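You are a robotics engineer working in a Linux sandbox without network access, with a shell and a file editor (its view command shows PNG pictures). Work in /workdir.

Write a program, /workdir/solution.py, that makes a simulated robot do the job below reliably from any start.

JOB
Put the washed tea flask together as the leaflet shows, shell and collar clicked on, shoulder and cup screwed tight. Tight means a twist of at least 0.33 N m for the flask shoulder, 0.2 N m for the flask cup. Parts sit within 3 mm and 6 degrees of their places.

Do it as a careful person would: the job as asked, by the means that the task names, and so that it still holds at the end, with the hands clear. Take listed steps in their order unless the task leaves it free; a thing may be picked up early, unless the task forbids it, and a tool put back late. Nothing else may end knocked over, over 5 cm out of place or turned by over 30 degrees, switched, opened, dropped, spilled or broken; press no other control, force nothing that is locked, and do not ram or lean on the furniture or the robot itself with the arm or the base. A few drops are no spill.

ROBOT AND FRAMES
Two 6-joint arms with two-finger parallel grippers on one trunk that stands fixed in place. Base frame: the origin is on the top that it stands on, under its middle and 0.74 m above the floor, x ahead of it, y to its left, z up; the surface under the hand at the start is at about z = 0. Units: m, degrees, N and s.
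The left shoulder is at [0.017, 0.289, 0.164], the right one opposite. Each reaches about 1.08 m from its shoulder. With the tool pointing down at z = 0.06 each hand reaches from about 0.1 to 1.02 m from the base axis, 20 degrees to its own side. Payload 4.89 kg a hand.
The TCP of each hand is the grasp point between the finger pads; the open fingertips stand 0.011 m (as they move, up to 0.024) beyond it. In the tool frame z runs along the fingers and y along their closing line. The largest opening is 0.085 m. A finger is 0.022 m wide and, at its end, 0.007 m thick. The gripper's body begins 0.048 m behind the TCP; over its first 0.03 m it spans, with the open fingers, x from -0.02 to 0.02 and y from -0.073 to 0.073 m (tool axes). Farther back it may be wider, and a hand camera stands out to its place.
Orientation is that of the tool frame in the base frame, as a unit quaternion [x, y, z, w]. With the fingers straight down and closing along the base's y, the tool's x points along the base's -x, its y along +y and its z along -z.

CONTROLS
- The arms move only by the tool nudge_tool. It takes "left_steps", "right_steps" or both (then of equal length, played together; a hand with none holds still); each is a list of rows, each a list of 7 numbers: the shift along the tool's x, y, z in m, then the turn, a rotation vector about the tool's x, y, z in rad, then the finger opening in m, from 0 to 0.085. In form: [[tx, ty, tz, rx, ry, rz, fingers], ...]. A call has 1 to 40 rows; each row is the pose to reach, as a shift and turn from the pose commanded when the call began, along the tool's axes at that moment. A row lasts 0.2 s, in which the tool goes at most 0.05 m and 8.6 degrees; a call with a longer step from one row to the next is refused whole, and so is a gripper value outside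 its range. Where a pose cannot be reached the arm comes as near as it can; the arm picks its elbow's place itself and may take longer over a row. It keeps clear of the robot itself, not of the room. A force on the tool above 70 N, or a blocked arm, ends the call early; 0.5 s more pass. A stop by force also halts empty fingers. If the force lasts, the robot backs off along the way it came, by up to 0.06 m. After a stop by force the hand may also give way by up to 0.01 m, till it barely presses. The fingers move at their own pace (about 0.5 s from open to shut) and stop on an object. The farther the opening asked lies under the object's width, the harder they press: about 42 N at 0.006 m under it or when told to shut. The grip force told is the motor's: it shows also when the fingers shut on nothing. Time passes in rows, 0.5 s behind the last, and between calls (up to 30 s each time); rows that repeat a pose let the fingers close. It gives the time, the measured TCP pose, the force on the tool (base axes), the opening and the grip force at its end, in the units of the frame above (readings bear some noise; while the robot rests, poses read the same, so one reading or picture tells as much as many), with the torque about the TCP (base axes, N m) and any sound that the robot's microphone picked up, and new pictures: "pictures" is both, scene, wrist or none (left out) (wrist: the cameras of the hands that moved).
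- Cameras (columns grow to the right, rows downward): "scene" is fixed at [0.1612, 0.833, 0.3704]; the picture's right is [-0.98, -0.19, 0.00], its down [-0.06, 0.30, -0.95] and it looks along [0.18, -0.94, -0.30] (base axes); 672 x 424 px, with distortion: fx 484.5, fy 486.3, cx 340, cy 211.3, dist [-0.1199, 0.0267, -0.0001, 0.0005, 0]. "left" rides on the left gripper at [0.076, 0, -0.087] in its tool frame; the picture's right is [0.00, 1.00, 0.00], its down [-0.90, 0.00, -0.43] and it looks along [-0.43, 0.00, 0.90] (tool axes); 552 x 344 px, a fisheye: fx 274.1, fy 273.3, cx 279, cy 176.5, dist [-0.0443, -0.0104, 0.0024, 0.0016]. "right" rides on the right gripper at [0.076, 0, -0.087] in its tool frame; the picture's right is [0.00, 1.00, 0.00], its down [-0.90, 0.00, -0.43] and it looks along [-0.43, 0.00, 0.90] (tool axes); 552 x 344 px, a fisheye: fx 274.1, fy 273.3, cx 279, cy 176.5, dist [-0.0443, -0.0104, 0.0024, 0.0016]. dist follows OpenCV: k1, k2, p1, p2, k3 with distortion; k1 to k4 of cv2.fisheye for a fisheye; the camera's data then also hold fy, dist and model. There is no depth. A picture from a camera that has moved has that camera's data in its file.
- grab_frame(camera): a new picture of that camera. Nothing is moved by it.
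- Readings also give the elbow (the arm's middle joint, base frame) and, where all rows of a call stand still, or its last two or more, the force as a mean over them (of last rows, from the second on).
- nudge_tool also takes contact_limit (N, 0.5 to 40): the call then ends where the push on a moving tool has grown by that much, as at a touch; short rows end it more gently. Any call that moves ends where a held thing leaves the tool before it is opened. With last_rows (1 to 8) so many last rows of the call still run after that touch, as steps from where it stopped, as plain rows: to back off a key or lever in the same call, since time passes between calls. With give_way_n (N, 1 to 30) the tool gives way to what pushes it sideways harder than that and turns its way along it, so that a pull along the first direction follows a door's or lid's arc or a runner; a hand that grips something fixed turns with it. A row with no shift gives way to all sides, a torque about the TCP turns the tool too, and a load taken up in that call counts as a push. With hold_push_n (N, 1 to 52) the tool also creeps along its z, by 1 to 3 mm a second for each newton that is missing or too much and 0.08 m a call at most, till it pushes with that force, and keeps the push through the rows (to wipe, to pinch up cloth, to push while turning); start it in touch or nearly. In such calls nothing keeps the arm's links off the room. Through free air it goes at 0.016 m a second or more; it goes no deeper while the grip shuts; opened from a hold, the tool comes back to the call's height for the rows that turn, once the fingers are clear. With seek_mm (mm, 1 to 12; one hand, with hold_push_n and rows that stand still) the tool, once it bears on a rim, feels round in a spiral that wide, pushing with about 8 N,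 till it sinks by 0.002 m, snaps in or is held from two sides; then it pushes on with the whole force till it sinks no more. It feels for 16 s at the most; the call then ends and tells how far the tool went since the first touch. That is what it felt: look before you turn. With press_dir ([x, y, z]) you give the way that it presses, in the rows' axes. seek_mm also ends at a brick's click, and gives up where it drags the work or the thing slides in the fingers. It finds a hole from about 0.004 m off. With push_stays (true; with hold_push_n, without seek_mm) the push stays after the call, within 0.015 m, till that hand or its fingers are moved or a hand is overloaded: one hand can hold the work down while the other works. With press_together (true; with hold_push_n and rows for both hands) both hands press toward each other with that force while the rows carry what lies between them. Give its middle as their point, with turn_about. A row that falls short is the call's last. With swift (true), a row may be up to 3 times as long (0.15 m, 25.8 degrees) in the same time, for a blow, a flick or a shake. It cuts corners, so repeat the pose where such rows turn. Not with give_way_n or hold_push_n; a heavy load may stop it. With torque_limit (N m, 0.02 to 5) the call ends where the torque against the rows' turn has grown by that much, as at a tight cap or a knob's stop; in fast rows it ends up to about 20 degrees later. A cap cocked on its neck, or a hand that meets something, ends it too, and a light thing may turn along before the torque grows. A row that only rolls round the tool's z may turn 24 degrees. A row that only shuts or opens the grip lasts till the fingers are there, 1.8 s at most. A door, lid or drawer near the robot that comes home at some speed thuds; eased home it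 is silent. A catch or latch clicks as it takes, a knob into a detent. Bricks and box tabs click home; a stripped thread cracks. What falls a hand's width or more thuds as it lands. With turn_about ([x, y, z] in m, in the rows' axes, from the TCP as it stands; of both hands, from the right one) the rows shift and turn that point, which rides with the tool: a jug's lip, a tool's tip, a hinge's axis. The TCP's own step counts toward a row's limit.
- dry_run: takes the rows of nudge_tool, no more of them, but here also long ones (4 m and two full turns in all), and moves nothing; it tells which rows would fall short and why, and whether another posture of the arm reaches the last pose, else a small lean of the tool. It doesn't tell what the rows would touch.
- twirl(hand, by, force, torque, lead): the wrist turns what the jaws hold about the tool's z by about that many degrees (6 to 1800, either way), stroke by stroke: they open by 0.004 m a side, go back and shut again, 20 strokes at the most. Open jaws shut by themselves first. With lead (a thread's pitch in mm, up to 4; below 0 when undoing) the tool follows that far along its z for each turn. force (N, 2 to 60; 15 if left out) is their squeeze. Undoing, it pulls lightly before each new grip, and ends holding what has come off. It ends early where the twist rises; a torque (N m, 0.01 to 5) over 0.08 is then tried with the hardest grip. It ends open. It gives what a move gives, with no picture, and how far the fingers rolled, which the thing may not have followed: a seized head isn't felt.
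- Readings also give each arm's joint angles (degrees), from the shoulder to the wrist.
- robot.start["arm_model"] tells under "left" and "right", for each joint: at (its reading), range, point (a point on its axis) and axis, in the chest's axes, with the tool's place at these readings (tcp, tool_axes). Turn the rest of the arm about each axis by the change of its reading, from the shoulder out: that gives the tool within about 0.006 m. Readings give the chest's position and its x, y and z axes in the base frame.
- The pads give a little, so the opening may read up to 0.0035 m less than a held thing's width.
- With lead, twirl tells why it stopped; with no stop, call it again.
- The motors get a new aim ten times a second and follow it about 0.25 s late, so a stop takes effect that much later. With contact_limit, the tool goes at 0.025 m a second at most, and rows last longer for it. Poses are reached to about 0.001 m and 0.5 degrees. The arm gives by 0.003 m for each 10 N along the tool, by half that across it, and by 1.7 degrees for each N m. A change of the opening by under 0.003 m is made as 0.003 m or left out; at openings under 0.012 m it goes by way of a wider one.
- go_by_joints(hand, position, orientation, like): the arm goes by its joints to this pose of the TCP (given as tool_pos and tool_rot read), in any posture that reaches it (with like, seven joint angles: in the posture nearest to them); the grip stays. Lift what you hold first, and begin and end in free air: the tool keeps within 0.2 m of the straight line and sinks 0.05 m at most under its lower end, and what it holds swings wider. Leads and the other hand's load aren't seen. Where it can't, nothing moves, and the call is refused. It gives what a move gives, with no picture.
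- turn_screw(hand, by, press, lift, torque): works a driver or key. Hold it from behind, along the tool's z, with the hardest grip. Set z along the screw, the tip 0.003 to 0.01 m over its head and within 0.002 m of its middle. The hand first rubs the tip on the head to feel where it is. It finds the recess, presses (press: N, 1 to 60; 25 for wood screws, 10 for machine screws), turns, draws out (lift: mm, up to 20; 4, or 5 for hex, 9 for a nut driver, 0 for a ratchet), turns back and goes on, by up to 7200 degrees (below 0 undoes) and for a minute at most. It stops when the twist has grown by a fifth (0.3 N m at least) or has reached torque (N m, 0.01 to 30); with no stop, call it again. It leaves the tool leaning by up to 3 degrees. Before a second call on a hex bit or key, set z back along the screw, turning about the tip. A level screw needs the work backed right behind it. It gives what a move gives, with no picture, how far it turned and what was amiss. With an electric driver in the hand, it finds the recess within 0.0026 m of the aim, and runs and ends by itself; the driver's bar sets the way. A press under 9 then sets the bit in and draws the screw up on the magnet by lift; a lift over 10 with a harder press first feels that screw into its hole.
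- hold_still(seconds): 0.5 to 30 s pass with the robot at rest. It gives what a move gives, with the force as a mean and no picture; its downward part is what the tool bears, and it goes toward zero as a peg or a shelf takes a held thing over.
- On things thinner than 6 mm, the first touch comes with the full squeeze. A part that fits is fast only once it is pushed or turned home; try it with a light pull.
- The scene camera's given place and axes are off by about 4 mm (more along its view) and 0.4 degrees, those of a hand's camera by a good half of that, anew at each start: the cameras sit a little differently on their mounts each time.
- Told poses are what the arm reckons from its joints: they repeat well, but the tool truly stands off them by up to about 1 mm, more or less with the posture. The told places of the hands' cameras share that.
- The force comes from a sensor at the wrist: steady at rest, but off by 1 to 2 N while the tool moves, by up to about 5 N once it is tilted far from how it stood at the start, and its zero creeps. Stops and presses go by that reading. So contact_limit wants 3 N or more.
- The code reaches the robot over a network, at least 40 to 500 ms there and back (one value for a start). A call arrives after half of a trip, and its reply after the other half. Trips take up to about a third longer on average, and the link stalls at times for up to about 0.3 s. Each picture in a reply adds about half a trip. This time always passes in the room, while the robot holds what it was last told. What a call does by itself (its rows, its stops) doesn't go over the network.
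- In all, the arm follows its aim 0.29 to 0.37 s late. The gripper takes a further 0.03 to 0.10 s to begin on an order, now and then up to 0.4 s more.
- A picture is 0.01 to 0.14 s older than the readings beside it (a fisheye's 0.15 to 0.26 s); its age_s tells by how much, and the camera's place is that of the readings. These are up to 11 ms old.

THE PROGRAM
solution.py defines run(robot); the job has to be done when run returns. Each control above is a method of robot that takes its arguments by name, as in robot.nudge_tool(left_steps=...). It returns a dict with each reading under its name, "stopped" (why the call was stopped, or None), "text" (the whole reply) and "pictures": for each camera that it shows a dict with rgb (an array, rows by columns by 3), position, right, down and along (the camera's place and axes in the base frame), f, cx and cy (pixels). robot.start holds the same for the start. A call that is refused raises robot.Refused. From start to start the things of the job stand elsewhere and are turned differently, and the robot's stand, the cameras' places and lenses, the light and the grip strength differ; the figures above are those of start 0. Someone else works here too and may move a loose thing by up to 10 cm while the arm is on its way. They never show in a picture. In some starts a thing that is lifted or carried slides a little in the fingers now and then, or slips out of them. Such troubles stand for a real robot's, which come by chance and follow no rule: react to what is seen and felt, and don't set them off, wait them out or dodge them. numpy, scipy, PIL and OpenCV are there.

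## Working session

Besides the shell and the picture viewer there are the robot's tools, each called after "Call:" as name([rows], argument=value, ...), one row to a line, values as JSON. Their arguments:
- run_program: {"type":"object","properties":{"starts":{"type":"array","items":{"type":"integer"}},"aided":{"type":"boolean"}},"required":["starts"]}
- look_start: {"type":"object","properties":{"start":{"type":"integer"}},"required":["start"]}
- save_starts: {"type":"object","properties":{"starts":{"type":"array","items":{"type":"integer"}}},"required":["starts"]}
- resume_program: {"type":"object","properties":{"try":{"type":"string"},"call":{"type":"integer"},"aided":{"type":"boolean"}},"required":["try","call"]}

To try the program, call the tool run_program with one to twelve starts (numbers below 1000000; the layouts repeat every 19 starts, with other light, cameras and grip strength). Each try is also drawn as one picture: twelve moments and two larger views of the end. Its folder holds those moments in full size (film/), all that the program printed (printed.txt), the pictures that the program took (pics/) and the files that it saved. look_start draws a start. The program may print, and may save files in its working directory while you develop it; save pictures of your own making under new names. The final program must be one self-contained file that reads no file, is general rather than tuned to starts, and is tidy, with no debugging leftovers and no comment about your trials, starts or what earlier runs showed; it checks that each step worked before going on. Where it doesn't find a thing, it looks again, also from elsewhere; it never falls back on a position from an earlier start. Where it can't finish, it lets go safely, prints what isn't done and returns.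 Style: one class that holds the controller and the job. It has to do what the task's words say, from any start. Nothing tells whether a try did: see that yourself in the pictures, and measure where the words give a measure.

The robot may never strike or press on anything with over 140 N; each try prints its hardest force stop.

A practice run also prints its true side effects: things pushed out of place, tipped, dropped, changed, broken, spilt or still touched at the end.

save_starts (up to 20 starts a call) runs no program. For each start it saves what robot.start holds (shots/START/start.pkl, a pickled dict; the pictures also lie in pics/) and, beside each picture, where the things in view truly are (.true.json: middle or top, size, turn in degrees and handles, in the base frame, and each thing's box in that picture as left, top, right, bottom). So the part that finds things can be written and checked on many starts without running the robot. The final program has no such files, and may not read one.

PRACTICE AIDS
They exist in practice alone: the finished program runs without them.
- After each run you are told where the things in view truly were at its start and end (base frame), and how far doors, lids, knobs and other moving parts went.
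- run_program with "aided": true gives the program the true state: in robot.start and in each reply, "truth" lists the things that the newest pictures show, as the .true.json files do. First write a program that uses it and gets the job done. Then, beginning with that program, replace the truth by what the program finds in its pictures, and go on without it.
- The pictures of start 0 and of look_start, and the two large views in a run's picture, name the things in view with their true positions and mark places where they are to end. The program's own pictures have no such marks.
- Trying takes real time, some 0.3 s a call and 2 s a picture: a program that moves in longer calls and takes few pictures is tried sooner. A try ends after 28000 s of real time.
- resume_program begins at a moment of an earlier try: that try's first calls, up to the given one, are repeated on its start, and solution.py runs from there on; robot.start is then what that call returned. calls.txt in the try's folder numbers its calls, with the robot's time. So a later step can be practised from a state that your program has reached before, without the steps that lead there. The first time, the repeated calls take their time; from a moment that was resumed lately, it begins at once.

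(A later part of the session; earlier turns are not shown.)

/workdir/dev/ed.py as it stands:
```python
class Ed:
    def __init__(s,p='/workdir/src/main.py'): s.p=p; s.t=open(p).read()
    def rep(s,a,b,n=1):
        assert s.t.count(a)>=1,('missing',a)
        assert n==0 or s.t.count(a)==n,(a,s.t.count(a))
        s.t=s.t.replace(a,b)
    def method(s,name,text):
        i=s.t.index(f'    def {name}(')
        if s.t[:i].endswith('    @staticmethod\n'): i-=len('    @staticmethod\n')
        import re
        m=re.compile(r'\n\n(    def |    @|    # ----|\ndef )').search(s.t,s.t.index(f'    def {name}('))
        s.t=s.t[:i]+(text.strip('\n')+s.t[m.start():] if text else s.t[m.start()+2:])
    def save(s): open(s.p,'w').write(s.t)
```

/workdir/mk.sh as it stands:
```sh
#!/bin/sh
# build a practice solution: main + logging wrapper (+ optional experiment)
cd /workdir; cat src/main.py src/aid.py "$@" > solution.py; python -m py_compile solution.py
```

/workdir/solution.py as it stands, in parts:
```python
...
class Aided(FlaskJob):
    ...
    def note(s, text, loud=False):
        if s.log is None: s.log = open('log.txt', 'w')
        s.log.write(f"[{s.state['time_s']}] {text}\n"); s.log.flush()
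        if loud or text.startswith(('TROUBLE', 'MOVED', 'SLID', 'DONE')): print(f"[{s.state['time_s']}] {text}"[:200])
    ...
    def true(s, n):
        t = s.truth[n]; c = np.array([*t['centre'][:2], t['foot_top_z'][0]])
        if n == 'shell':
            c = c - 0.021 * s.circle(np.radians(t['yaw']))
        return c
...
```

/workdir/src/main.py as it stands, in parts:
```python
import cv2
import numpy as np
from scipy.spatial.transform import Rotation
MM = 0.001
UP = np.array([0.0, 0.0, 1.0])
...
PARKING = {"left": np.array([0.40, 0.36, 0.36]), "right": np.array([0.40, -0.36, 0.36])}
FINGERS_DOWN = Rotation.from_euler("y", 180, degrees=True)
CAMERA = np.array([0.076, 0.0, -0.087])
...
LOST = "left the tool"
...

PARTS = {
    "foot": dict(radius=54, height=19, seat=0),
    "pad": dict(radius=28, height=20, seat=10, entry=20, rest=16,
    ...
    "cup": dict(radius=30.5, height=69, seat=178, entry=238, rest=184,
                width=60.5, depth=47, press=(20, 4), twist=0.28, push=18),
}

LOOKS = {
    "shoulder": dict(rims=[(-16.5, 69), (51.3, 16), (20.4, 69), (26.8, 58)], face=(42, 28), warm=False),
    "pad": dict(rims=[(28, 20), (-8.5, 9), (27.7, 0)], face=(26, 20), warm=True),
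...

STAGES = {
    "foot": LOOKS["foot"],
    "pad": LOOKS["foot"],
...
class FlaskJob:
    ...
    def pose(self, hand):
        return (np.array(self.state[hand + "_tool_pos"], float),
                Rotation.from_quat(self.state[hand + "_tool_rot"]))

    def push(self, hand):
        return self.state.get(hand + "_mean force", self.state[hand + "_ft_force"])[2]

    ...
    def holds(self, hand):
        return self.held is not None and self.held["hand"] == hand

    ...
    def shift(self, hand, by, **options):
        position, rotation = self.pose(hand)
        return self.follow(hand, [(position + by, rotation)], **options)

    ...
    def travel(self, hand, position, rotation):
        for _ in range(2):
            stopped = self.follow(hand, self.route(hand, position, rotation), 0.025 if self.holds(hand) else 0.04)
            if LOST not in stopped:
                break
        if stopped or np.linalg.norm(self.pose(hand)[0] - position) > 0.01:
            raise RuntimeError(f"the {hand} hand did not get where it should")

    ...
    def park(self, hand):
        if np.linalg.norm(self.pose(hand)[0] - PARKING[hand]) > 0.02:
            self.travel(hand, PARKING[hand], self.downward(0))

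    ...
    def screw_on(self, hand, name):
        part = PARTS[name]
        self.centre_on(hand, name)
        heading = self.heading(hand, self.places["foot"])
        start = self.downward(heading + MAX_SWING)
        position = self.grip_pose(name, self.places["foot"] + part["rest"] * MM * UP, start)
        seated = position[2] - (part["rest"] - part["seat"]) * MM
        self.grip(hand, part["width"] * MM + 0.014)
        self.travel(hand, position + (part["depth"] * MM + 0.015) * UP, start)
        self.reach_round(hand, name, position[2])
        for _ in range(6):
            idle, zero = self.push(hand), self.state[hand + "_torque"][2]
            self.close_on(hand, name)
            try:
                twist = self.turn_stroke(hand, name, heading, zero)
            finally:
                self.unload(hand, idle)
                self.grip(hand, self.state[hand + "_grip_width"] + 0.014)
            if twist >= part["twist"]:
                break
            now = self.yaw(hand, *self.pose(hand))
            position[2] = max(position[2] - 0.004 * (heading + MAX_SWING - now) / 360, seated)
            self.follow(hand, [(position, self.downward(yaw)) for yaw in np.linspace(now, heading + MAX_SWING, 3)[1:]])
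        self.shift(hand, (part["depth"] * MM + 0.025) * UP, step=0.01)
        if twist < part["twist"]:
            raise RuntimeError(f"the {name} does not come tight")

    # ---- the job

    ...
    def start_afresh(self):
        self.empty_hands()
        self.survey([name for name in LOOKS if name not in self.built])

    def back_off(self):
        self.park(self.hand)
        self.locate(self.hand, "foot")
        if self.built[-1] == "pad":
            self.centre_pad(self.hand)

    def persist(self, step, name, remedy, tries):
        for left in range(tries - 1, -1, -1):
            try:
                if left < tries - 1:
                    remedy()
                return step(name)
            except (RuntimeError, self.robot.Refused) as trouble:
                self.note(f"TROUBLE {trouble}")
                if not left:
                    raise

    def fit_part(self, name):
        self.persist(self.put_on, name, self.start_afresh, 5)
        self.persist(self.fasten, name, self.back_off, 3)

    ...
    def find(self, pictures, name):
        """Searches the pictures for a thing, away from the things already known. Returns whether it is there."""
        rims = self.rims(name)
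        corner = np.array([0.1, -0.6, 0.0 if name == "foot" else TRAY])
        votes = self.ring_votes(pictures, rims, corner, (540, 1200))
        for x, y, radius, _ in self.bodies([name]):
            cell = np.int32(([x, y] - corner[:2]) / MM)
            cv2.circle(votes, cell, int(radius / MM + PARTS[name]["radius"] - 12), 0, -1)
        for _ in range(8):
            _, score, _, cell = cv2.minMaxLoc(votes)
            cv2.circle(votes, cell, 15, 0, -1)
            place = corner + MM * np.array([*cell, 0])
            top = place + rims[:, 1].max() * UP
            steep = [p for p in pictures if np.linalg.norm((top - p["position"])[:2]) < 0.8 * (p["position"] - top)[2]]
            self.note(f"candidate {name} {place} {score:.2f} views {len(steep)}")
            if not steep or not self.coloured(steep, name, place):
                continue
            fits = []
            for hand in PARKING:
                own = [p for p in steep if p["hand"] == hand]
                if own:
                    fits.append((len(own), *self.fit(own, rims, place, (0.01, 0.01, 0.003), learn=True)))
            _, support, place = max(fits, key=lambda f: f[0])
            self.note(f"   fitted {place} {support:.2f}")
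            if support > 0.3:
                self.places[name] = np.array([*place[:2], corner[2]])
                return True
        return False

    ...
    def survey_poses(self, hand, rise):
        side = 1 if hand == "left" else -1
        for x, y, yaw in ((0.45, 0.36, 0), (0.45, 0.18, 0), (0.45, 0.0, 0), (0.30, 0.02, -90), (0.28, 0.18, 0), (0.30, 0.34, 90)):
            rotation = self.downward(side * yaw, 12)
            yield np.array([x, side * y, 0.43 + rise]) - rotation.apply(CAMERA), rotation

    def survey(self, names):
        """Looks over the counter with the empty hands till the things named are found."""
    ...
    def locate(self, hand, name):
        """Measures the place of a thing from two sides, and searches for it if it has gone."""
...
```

```bash
cd /workdir; python - <<'E'
import sys; sys.path.insert(0,'dev')
from ed import Ed
e=Ed()
e.rep('''import cv2
import numpy as np''','''"""Puts the tea flask together: pad, shell, liner, seal, shoulder, collar, strainer, cork and cup on the foot."""
import cv2
import numpy as np''')
e.rep('''PARTS = {
''','''# The parts in the leaflet's order, lengths in mm. Heights of a part's underside on the flask: where it
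# first meets the flask (entry), where it comes to lie (rest) and where it belongs (seat). It is gripped
# over a width, depth below its top, and by its wall at that radius if one is given. press is the finger
# opening and the force (N) that send it home; twist (N m) and push (N) screw it tight.
PARTS = {
''')
e.rep('''LOOKS = {
''','''# How the loose parts look from above: circular edges as (radius, height), inner edges with a negative
# radius, and a circle on a face whose colour is warm or neutral. They are searched for in this order.
LOOKS = {
''')
e.rep('''STAGES = {
''','''# How the flask looks, by the last part put on.
STAGES = {
''')
e.rep('twist=0.28, push=18','twist=0.3, push=22')
e.rep('''        self.survey([name for name in LOOKS if name not in self.built])
''','''        lost = [] if "foot" in self.places else ["foot"]
        self.survey([name for name in LOOKS if name not in self.built or name in lost])
''')
e.rep('''        self.park(self.hand)
        self.locate(self.hand, "foot")
''','''        self.park(self.hand)
        if "foot" not in self.places:
            self.survey(["foot"])
        self.locate(self.hand, "foot")
''')
e.method('run','''
    def clear_hands(self):
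        for step, *arguments in ((self.empty_hands,), (self.park, "left"), (self.park, "right")):
            try:
                step(*arguments)
            except (RuntimeError, self.robot.Refused) as trouble:
                print(f"While clearing the hands: {trouble}.")

    def run(self):
        to_do = list(PARTS)[1:]
        try:
            for hand in PARKING:
                self.shift(hand, max(0.36 - self.pose(hand)[0][2], 0.001) * UP)
            self.survey(list(LOOKS))
            while to_do:
                self.fit_part(to_do[0])
                to_do.pop(0)
            print("The flask is put together.")
        except (RuntimeError, self.robot.Refused) as trouble:
            print(f"Stopped because {trouble}. Not fitted: {', '.join(to_do)}.")
        self.clear_hands()
''')
e.rep('''                self.note(f"TROUBLE {trouble}")
                if not left:
                    raise
''','''                self.note(f"TROUBLE {trouble}")
                if not left:
                    raise
                print(f"Trying again because {trouble}.")
''')
e.rep('''            raise RuntimeError(f"the {name} does not come tight")
''','''            raise RuntimeError(f"the {name} does not come tight")
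        print(f"The {name} is screwed on with {twist:.2f} N m.")
''')
e.rep('''            _, score, _, cell = cv2.minMaxLoc(votes)
''','''            cell = cv2.minMaxLoc(votes)[3]
''')
e.rep('''{place} {score:.2f} views''','''{place} views''')
e.rep('''        for x, y, yaw in ((0.45, 0.36, 0), (0.45, 0.18, 0), (0.45, 0.0, 0), (0.30, 0.02, -90), (0.28, 0.18, 0), (0.30, 0.34, 90)):
''','''        for x, y, yaw in SURVEY:
''')
e.rep('''FINGERS_DOWN = ''','''SURVEY = ((0.45, 0.36, 0), (0.45, 0.18, 0), (0.45, 0.0, 0), (0.30, 0.02, -90), (0.28, 0.18, 0), (0.30, 0.34, 90))
FINGERS_DOWN = ''')
e.save()
E
cat > fin.sh <<'E'
#!/bin/sh
# build the final solution: main without the log lines
cd /workdir; grep -v '^ *self\.note(' src/main.py > solution.py; python -m py_compile solution.py; grep -c note solution.py; wc -l solution.py
E
chmod +x fin.sh; ./fin.sh; grep -E "=====" runs/046_start138/log.txt; grep -E "=====" runs/046_start137/log.txt
cat > dev/x2.py <<'E'

# pretend the flask was moved while a part is held: shift the believed place
CASES = {138: '046_start138', 137: '046_start137'}
class Moved(Aided):
    def line_up(s, hand, name, spin):
        d = np.random.default_rng(len(s.built)).normal(size=2); d *= 0.07 / np.linalg.norm(d)
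        s.note(f"MOVED pretend {name} by {np.round(d,3)} with {hand}")
        s.places['foot'][:2] += d
        super().line_up(hand, name, spin)
        s.note(f"DONE lined up {name} error {np.round((s.places['foot'] - s.true('foot'))/MM,1)}")
    limit = 1600
def run(robot):
    Moved(robot).run()
E
./mk.sh dev/x2.py
```

```text
0
989 solution.py
[69.7] ===== pad call 42
[158.7] ===== shell call 91
[241.5] ===== liner call 144
[320.9] ===== seal call 196
[397.3] ===== shoulder call 248
[576.8] ===== collar call 331
[656.9] ===== strainer call 383
[740.3] ===== cork call 436
[816.6] ===== cup call 488
[69.1] ===== pad call 42
[161.8] ===== shell call 90
[247.7] ===== liner call 142
[327.0] ===== seal call 193
[404.5] ===== shoulder call 245
[580.1] ===== collar call 330
[709.5] ===== strainer call 426
[789.0] ===== cork call 480
[865.8] ===== cup call 529
```

Call:
run_program(starts=[131,135], aided=true)

```text
start 131: the program ran to its end; ended at 2678 s after 1491 calls; force stops 0; side effects: none; picture: runs/047_start131/film.png
truly, at the start (base frame, m): flask foot middle [0.389, -0.094, 0.01], turned -93.0 degrees; liner pad middle [0.343, 0.072, 0.014], turned 89.0 degrees; flask liner middle [0.505, 0.044, 0.097], turned -58.0 degrees; neck seal middle [0.375, 0.296, 0.01], turned 174.0 degrees; tea strainer middle [0.44, 0.261, 0.035], turned -111.0 degrees; flask cork middle [0.489, 0.173, 0.02], turned 178.0 degrees; flask shell middle [0.458, -0.257, 0.072], turned -136.0 degrees; flask shoulder middle [0.298, -0.246, 0.039], turned -92.0 degrees; pouring collar middle [0.278, -0.36, 0.012], turned -92.0 degrees; flask cup middle [0.425, -0.416, 0.039], turned 44.0 degrees; grey draining tray middle [0.4, 0.165, 0.007], turned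 -90.0 degrees; grey draining tray middle [0.38, -0.334, 0.006], turned -92.0 degrees; tea flask leaflet middle [0.685, -0.139, 0.133], turned -90.0 degrees
truly, at the end (base frame, m): flask foot middle [0.388, -0.094, 0.01], turned -95.0 degrees; flask shell middle [0.367, -0.094, 0.078], turned 179.0 degrees; flask shoulder middle [0.388, -0.094, 0.17], turned -87.0 degrees; flask cup middle [0.388, -0.094, 0.213], turned -132.0 degrees; grey draining tray middle [0.38, -0.334, 0.006], turned -92.0 degrees; grey draining tray middle [0.4, 0.165, 0.007], turned -90.0 degrees; purple towel middle [0.345, 0.588, 0.015], its own corners [[0.396, 0.549, 0.001], [0.367, 0.641, 0.001], [0.263, 0.679, 0.002], [0.306, 0.433, 0.012]], 44% lying open; tea flask leaflet middle [0.685, -0.139, 0.133], turned -90.0 degrees
ED pretend pad by [0.027 0.065] with left
[221.9] SLID pad 2.9
[225.8] DONE lined up pad error [-0.   0.7  0. ]
[289.4] MOVED pretend shell by [ 0.024 -0.066] with right
[370.8] SLID shell 12.0
[374.9] DONE lined up shell error [-0.5  0.5 -0. ]
[442.8] MOVED pretend liner by [ 0.044 -0.055] with left
[527.6] DONE lined up liner error [ 0.4  0.7 -0. ]
[539.3] SLID liner 4.4
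[595.0] MOVED pretend seal by [-0.068 -0.018] with left
[623.0] TROUBLE the seal slipped out of the fingers
Trying again because the seal slipped out of the fingers.
[624.1] TRUTH seal [0.392, 0.378, 0.332] tilt 18
[722.1] MOVED seal [0.393, 0.378, 0.331] -> [0.493, 0.379, 0.304] tilt 29 (survey_)
[726.0] MOVED seal [0.493, 0.379, 0.304] -> [0.494, 0.199, 0.304] tilt 29 (survey_)
[730.0] MOVED seal [0.494, 0.199, 0.304] -> [0.493, 0.019, 0.303] tilt 29 (survey_)
[735.5] MOVED seal [0.493, 0.019, 0.303] -> [0.406, 0.048, 0.01] tilt 180 (survey_)
[919.1] MOVED pretend seal by [-0.068 -0.018] with right
[1003.3] DONE lined up seal error [-0.3  1.1 -0. ]
[1086.5] MOVED pretend shoulder by [-0.036 -0.06 ] with right
[1088.6] TROUBLE the shoulder slipped out of the fingers
Trying again because the shoulder slipped out of the fingers.
[1089.7] TRUTH shoulder [0.296, -0.242, 0.039] tilt 0
[1298.8] MOVED pretend shoulder by [-0.036 -0.06 ] with right
[1423.7] TROUBLE the foot is nowhere to be seen
Trying again because the foot is nowhere to be seen.
[1426.4] TRUTH shoulder [0.399, -0.36, 0.323] tilt 0
[1445.9] MOVED shoulder [0.399, -0.36, 0.323] -> [0.298, -0.244, 0.039] tilt 0 (survey_)
[1554.5] MOVED shoulder [0.298, -0.244, 0.039] -> [0.338, -0.284, 0.039] tilt 0 (pick_shoulder)
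[1554.5] TROUBLE the shoulder is no longer where it was
Trying again because the shoulder is no longer where it was.
[1555.8] TRUTH shoulder [0.338, -0.284, 0.039] tilt 0
[1679.6] MOVED pretend shoulder by [-0.036 -0.06 ] with right
[1830.0] DONE lined up shoulder error [-0.2  0.6 -0. ]
The shoulder is screwed on with 0.48 N m.
[1996.8] MOVED pretend collar by [0.036 0.06 ] with right
[2082.2] DONE lined up collar error [ 0.1 -0.1  0. ]
[2154.1] MOVED pretend strainer by [0.   0.07] with left
[2241.0] DONE lined up strainer error [0.2 0.2 0. ]
[2308.4] MOVED pretend cork by [-0.055 -0.043] with left
[2396.6] DONE lined up cork error [ 0.2  0.4 -0. ]
[2465.3] MOVED pretend cup by [-0.067  0.02 ] with right
[2550.4] DONE lined up cup error [-0.1  0.2 -0. ]
The cup is screwed on with 0.33 N m.
The flask is put together.

start 135: the program ran to its end; ended at 1597 s after 906 calls; force stops 0; side effects: none; picture: runs/047_start135/film.png
truly, at the start (base frame, m): flask foot middle [0.35, 0.068, 0.01], turned -95.0 degrees; liner pad middle [0.371, 0.197, 0.014], turned 92.0 degrees; flask liner middle [0.495, 0.21, 0.097], turned 96.0 degrees; neck seal middle [0.489, 0.326, 0.01], turned 78.0 degrees; tea strainer middle [0.301, 0.421, 0.035], turned -77.0 degrees; flask cork middle [0.378, 0.372, 0.02], turned 7.0 degrees; flask shell middle [0.43, -0.122, 0.072], turned -1.0 degrees; flask shoulder middle [0.293, -0.09, 0.039], turned -91.0 degrees; pouring collar middle [0.277, -0.205, 0.012], turned -91.0 degrees; flask cup middle [0.424, -0.304, 0.039], turned -169.0 degrees; grey draining tray middle [0.377, -0.176, 0.006], turned -91.0 degrees; tea flask leaflet middle [0.691, 0.063, 0.133], turned -88.0 degrees; grey draining tray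 middle [0.4, 0.315, 0.007], turned -90.0 degrees
truly, at the end (base frame, m): flask foot middle [0.352, 0.068, 0.01], turned -96.0 degrees; flask liner middle [0.351, 0.067, 0.112], turned 90.0 degrees; tea strainer middle [0.352, 0.067, 0.193], turned -79.0 degrees; flask shell middle [0.331, 0.068, 0.078], turned 179.0 degrees; flask shoulder middle [0.352, 0.068, 0.17], turned -78.0 degrees; pouring collar middle [0.352, 0.068, 0.202], turned -92.0 degrees; flask cup middle [0.352, 0.068, 0.213], turned 15.0 degrees; grey draining tray middle [0.4, 0.315, 0.007], turned -90.0 degrees; grey draining tray middle [0.377, -0.176, 0.006], turned -91.0 degrees
[132.2] MOVED pretend pad by [0.027 0.065] with left
[215.5] DONE lined up pad error [ 0.9 -1.1  0. ]
[278.5] MOVED pretend shell by [ 0.024 -0.066] with right
[358.5] DONE lined up shell error [-0.  -0.6 -0. ]
[425.5] MOVED pretend liner by [ 0.044 -0.055] with left
[505.1] DONE lined up liner error [ 0.2 -0.5 -0. ]
[570.0] MOVED pretend seal by [-0.068 -0.018] with left
[652.0] DONE lined up seal error [-0.2 -0.9  0. ]
[717.4] MOVED pretend shoulder by [-0.036 -0.06 ] with right
[798.4] DONE lined up shoulder error [-0.1  0.   0. ]
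The shoulder is screwed on with 0.53 N m.
[964.4] MOVED pretend collar by [0.036 0.06 ] with right
[1049.2] DONE lined up collar error [ 0.  -0.8  0. ]
[1118.4] MOVED pretend strainer by [0.   0.07] with left
[1200.0] DONE lined up strainer error [ 0.4 -1.  -0. ]
[1262.0] MOVED pretend cork by [-0.055 -0.043] with left
[1344.7] DONE lined up cork error [ 0.3 -1.4 -0. ]
[1412.4] MOVED pretend cup by [-0.067  0.02 ] with right
[1497.2] DONE lined up cup error [ 0.6 -0.  -0. ]
The cup is screwed on with 0.30 N m.
The flask is put together.
```

```bash
cd /workdir; awk '/===== seal/,/===== shoulder/' runs/047_start131/log.txt | grep -v -E "candidate|fitted|shot" | cut -c1-220 | head -70; ls runs/047_start131 | grep shot | sed -n '60,80p' | tr '\n' ' '
```

```text
[553.5] ===== seal call 309
[565.2] located foot support [0.64] by [0.1 0.5 0. ]
[565.2] offset foot [-0.  -0.1  0. ] support 0.64
[565.2] offset foot [0.1 0.1 0. ] support 0.64
[565.2] locate error left foot [0.5 1.2 0. ] mount [-2.1  1.2  0.9 -2.5  6.   0.3]
[578.5] located seal support [0.94, 0.29] by [ 0.1 -0.2  0. ]
[578.5] offset seal [ 0. -0.  0.] support 0.89
[578.5] offset seal [-0.  0. -0.] support 0.92
[578.5] locate error left seal [0.2 0.6 0. ] mount [-2.1  1.2  0.9 -2.5  6.   0.2]
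[588.3] offset seal [ 0.1 -0.1  0. ] support 0.87
[593.2] in hand flat seal [-0.6  0.8 -0. ] support 0.72
[593.2] held seal true-believed [ 0.8 -0.6  0. ] tilt 0 w 0.0092 gf 37.9
[595.0] MOVED pretend seal by [-0.068 -0.018] with left
[602.7] offset foot [-0.9 -2.2 -0. ] support 0.18
[615.4] located foot support [0.14] by [ 1.4 -7.7 -0. ]
[623.0] TROUBLE the seal slipped out of the fingers
[624.1] TRUTH seal [0.392, 0.378, 0.332] tilt 18
[624.1] afresh call 354
[687.9] survey errors shoulder [-0.3  0.4  0. ] seal [-110.5 -735.8 -314. ] cup [0.3 0.  0. ] cork [0.5 0.8 0. ] collar [171.3 454.4   0. ] strainer [0.1 0.9 0. ] handle -1
[713.1] located foot support [0.16] by [-0.6 -7.1 -0. ]
[722.1] MOVED seal [0.393, 0.378, 0.331] -> [0.493, 0.379, 0.304] tilt 29 (survey_)
[726.0] MOVED seal [0.493, 0.379, 0.304] -> [0.494, 0.199, 0.304] tilt 29 (survey_)
[730.0] MOVED seal [0.494, 0.199, 0.304] -> [0.493, 0.019, 0.303] tilt 29 (survey_)
[735.5] MOVED seal [0.493, 0.019, 0.303] -> [0.406, 0.048, 0.01] tilt 180 (survey_)
[736.3]    left [] stopped in row 1 (left hand): the held thing left the tool; the comman at [0.2996, -0.0365, 0.329] w 0.0 gf 30.6
[783.7] survey errors foot [-0.4  1.4  0. ] handle -1
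[801.0] located foot support [0.6] by [ 0.2 -0.3  0. ]
[801.0] offset foot [0.  0.1 0. ] support 0.58
[801.0] offset foot [-0. -0. -0.] support 0.61
[801.0] locate error right foot [-0.1  1.2  0. ] mount [ 2.7 -0.3  3.5 -1.7  4.1  4.7]
[813.2] located seal support [0.21, 0.23] by [-5.5 -3.8 -0. ]
[882.8] survey errors seal [0.5 0.8 0. ] handle -1
[899.7] located seal support [0.84, 0.43] by [-0.6  0.   0. ]
[899.7] offset seal [0.  0.2 0. ] support 0.92
[899.7] offset seal [-0.  -0.1  0. ] support 0.72
[899.7] locate error right seal [-0.   0.8  0. ] mount [ 2.5 -0.3  3.7 -1.8  4.4  4.9]
[912.5] offset seal [-0.4 -0.2  0. ] support 0.51
[917.4] in hand flat seal [-0.  -0.3 -0. ] support 0.51
[917.4] held seal true-believed [-0.3 -0.4  0. ] tilt 180 w 0.0095 gf 38.2
[919.1] MOVED pretend seal by [-0.068 -0.018] with right
[924.8] offset foot [-1.4  0.1 -0. ] support 0.18
[938.0] located foot support [0.13] by [-0.4 -7.5 -0. ]
[976.3] survey errors foot [0.4 1.5 0. ] handle -1
[992.1] located foot support [0.6] by [-0.6 -0.3 -0. ]
[992.1] offset foot [0. 0. 0.] support 0.58
[992.1] offset foot [-0. -0. -0.] support 0.61
[992.1] locate error right foot [-0.3  1.1 -0. ] mount [ 2.5 -0.3  3.7 -1.8  4.3  4.8]
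[999.4] slide seal [0. 0.] merit 0.70 from 0.70
[999.4] held seal true-believed [ 0.3 -0.3 -0.3] tilt 179 w 0.0092 gf 37.6
[1003.3] DONE lined up seal error [-0.3  1.1 -0. ]
[1006.3] seal stops 6.5 mm over its rest, off [-0.4 -0.5]
[1007.5] slide seal [ 0.8 -1.6] merit 0.70 from 0.69
[1007.5] held seal true-believed [-0.4 -0.7  1.3] tilt 179 w 0.0092 gf 37.6
[1015.2] seal stops 8.5 mm over its rest, off [2.2 0. ]
[1016.4] slide seal [ 0.8 -1.6] merit 0.68 from 0.68
[1016.4] held seal true-believed [ 0.  -0.1  1.5] tilt 179 w 0.0092 gf 37.6
[1023.7] seal stops 1.0 mm over its rest, off [0.1 1. ]
[1039.8] seal pressed with 12.2 N, -0.5 mm over its seat, clicked False
[1044.1] ===== shoulder call 593
shot_060_survey_liner.pkl shot_061_survey_liner.pkl shot_062_survey_liner.pkl shot_063_survey_liner.pkl shot_064_locate_foot.pkl shot_065_locate_foot.pkl shot_066_line_up_liner.pkl shot_067_set_in_liner.pkl shot_068_locate_foot.pkl shot_069_locate_foot.pkl shot_070_locate_seal.pkl shot_071_locate_seal.pkl shot_072_pick_seal.pkl shot_073_see_grip_seal.pkl shot_074_line_up_seal.pkl shot_075_locate_foot.pkl shot_076_locate_foot.pkl shot_077_start_afresh_.pkl shot_078_survey_.pkl shot_079_survey_.pkl shot_080_survey_.pkl 
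```

```bash
cd /workdir; cat dev/show.py | head -30; grep -E "left the tool|TROUBLE the .* slipped" runs/04[0-7]*/log.txt | cut -c1-200; python dev/show.py 1 2 0 0 552 344 'runs/047_start131/shot_076*' 'runs/047_start131/shot_077*'
```

```text
import sys; sys.path.insert(0,'dev')
from eyes import *
# show.py zoom cols x0 y0 x1 y1 files...
z=float(sys.argv[1]); cols=int(sys.argv[2]); x0,y0,x1,y1=map(int,sys.argv[3:7])
ims=[]
for f in sys.argv[7:]:
    for p in loadpics(f):
        im=cv2.resize(p['rgb'][y0:y1,x0:x1,::-1],None,fx=z,fy=z,interpolation=cv2.INTER_CUBIC).copy()
        cv2.putText(im,p['file'].split('/')[1][4:]+' '+p['file'].split('shot_')[1][:-4],(3,14),0,0.5,(0,255,255))
        ims.append(im)
while len(ims)%cols: ims.append(ims[0]*0)
cv2.imwrite('view/m.png',np.vstack([np.hstack(ims[i:i+cols]) for i in range(0,len(ims),cols)]))
runs/040_start127/log.txt:[200.2]    right ['heard: thud'] stopped in row 10 (right hand): the held thing left the tool; the comm at [0.4213, -0.1761, 0.3518] w 0.0 gf 30.8
runs/040_start127/log.txt:[200.2] TROUBLE the shell slipped out of the fingers
runs/040_start128/log.txt:[713.5]    right [] stopped in row 1 (right hand): the held thing left the tool; the comma at [0.3549, 0.0574, 0.2375] w 0.0452 gf 0.0
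runs/040_start128/log.txt:[1071.3]    right [] stopped in row 3 (right hand): the held thing left the tool; the comma at [0.3507, 0.0616, 0.2236] w 0.0 gf 23.5
runs/040_start129/log.txt:[745.4]    right [] stopped in row 2 (right hand): the held thing left the tool; the comma at [0.304, -0.082, 0.2309] w 0.0461 gf 0.1
runs/040_start130/log.txt:[769.7]    right [] stopped in row 2 (right hand): the held thing left the tool; the comma at [0.3647, 0.0307, 0.231] w 0.0456 gf 0.4
runs/040_start130/log.txt:[818.2]    left [] stopped in row 4 (left hand): the held thing left the tool; the comman at [0.3119, 0.2552, 0.0998] w 0.0 gf 28.9
runs/040_start130/log.txt:[818.2] TROUBLE the strainer slipped out of the fingers
runs/040_start136/log.txt:[493.9] TROUBLE the seal slipped out of the fingers
runs/040_start136/log.txt:[731.1] TROUBLE the seal slipped out of the fingers
runs/040_start136/log.txt:[849.5] TROUBLE the seal slipped out of the fingers
runs/046_start126/log.txt:[799.5]    right [] stopped in row 2 (right hand): the held thing left the tool; the comma at [0.3597, -0.074, 0.2321] w 0.0461 gf 0.0
runs/046_start128/log.txt:[421.9]    left [] stopped in row 6 (left hand): the held thing left the tool; the comman at [0.344, 0.0636, 0.2566] w 0.0352 gf 0.1
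runs/046_start128/log.txt:[691.2]    right [] stopped in row 2 (right hand): the held thing left the tool; the comma at [0.3466, 0.0631, 0.2307] w 0.0448 gf 0.4
runs/046_start131/log.txt:[676.0]    right [] stopped in row 2 (right hand): the held thing left the tool; the comma at [0.3881, -0.0927, 0.2311] w 0.0455 gf 0.3
runs/046_start132/log.txt:[674.8]    right [] stopped in row 2 (right hand): the held thing left the tool; the comma at [0.3447, -0.0787, 0.232] w 0.0456 gf 0.1
runs/046_start133/log.txt:[798.9]    right [] stopped in row 2 (right hand): the held thing left the tool; the comma at [0.2872, -0.0568, 0.231] w 0.0459 gf 0.1
runs/046_start134/log.txt:[708.7]    right [] stopped in row 2 (right hand): the held thing left the tool; the comma at [0.2893, -0.0816, 0.2304] w 0.0456 gf 0.1
runs/046_start135/log.txt:[658.1]    right [] stopped in row 2 (right hand): the held thing left the tool; the comma at [0.3503, 0.0657, 0.231] w 0.0455 gf 0.0
runs/046_start136/log.txt:[286.4]    left [] stopped in row 5 (left hand): the held thing left the tool; the comman at [0.3143, 0.1304, 0.3089] w 0.0 gf 30.7
runs/046_start136/log.txt:[286.4] TROUBLE the liner slipped out of the fingers
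runs/046_start136/log.txt:[823.4]    right [] stopped in row 2 (right hand): the held thing left the tool; the comma at [0.2499, -0.0731, 0.2312] w 0.0455 gf 0.3
runs/046_start137/log.txt:[709.5]    right [] stopped in row 3 (right hand): the held thing left the tool; the comma at [0.3566, 0.0234, 0.2513] w 0.0461 gf 0.1
runs/046_start138/log.txt:[655.4]    right [] stopped in row 2 (right hand): the held thing left the tool; the comma at [0.3714, 0.0032, 0.2307] w 0.0458 gf 0.1
runs/047_start131/log.txt:[623.0] TROUBLE the seal slipped out of the fingers
runs/047_start131/log.txt:[736.3]    left [] stopped in row 1 (left hand): the held thing left the tool; the comman at [0.2996, -0.0365, 0.329] w 0.0 gf 30.6
runs/047_start131/log.txt:[1088.6]    right ['heard: thud'] stopped in row 8 (right hand): the held thing left the tool; the comma at [0.2983, -0.2461, 0.2597] w 0.0 gf 30.7
runs/047_start131/log.txt:[1088.6] TROUBLE the shoulder slipped out of the fingers
runs/047_start131/log.txt:[2102.0]    right [] stopped in row 2 (right hand): the held thing left the tool; the comma at [0.3879, -0.0937, 0.2311] w 0.0461 gf 0.1
runs/047_start135/log.txt:[1068.1]    right [] stopped in row 2 (right hand): the held thing left the tool; the comma at [0.3499, 0.0676, 0.231] w 0.0455 gf 0.2
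```

View /workdir/view/m.png

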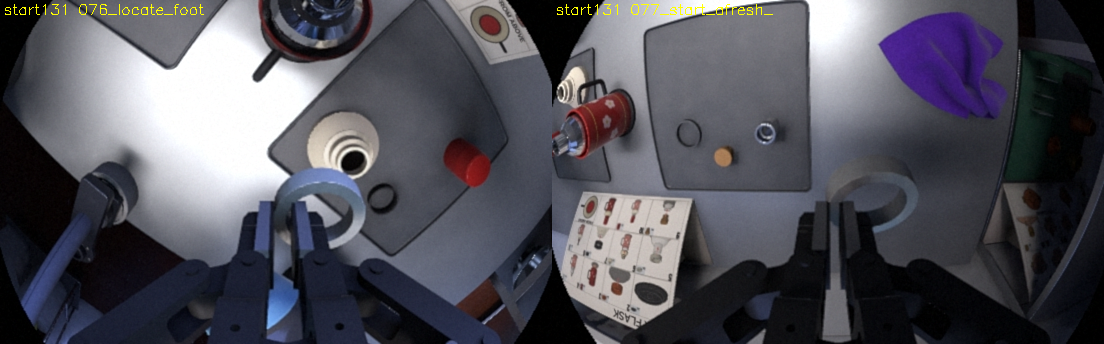

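```bash
cd /workdir; python - <<'E'
import sys; sys.path.insert(0,'dev')
from ed import Ed
e=Ed()
e.rep('''        if self.holds(hand) and (LOST in stopped or self.state[hand + "_grip_force"] < 1.0
                                 or self.state[hand + "_grip_width"] < self.held["width"] - 0.003):
            name, self.held = self.held["name"], None
            raise RuntimeError(f"the {name} slipped out of the fingers")
        return stopped
''','''        if self.holds(hand):
            name, width = self.held["name"], self.state[hand + "_grip_width"]
            if LOST in stopped or self.state[hand + "_grip_force"] < 1.0 or width < 0.001:
                self.held = None
                raise RuntimeError(f"the {name} slipped out of the fingers")
            if width < self.held["width"] - 0.003:
                self.held["width"] = 0.0
                raise RuntimeError(f"the {name} has slid to the fingertips")
        return stopped
''')
e.rep('''        self.travel(hand, position + 0.02 * UP, rotation)
        idle = self.push(hand)
''','''        self.travel(hand, position + (PARTS[self.held["name"]]["depth"] * MM + 0.015) * UP, rotation)
        idle = self.push(hand)
''')
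e.rep('self.persist(self.put_on, name, self.start_afresh, 5)','self.persist(self.put_on, name, self.start_afresh, 6)')
e.save()
E
./fin.sh; cp src/main.py src/main_v4.py
```

```text
0
993 solution.py
```

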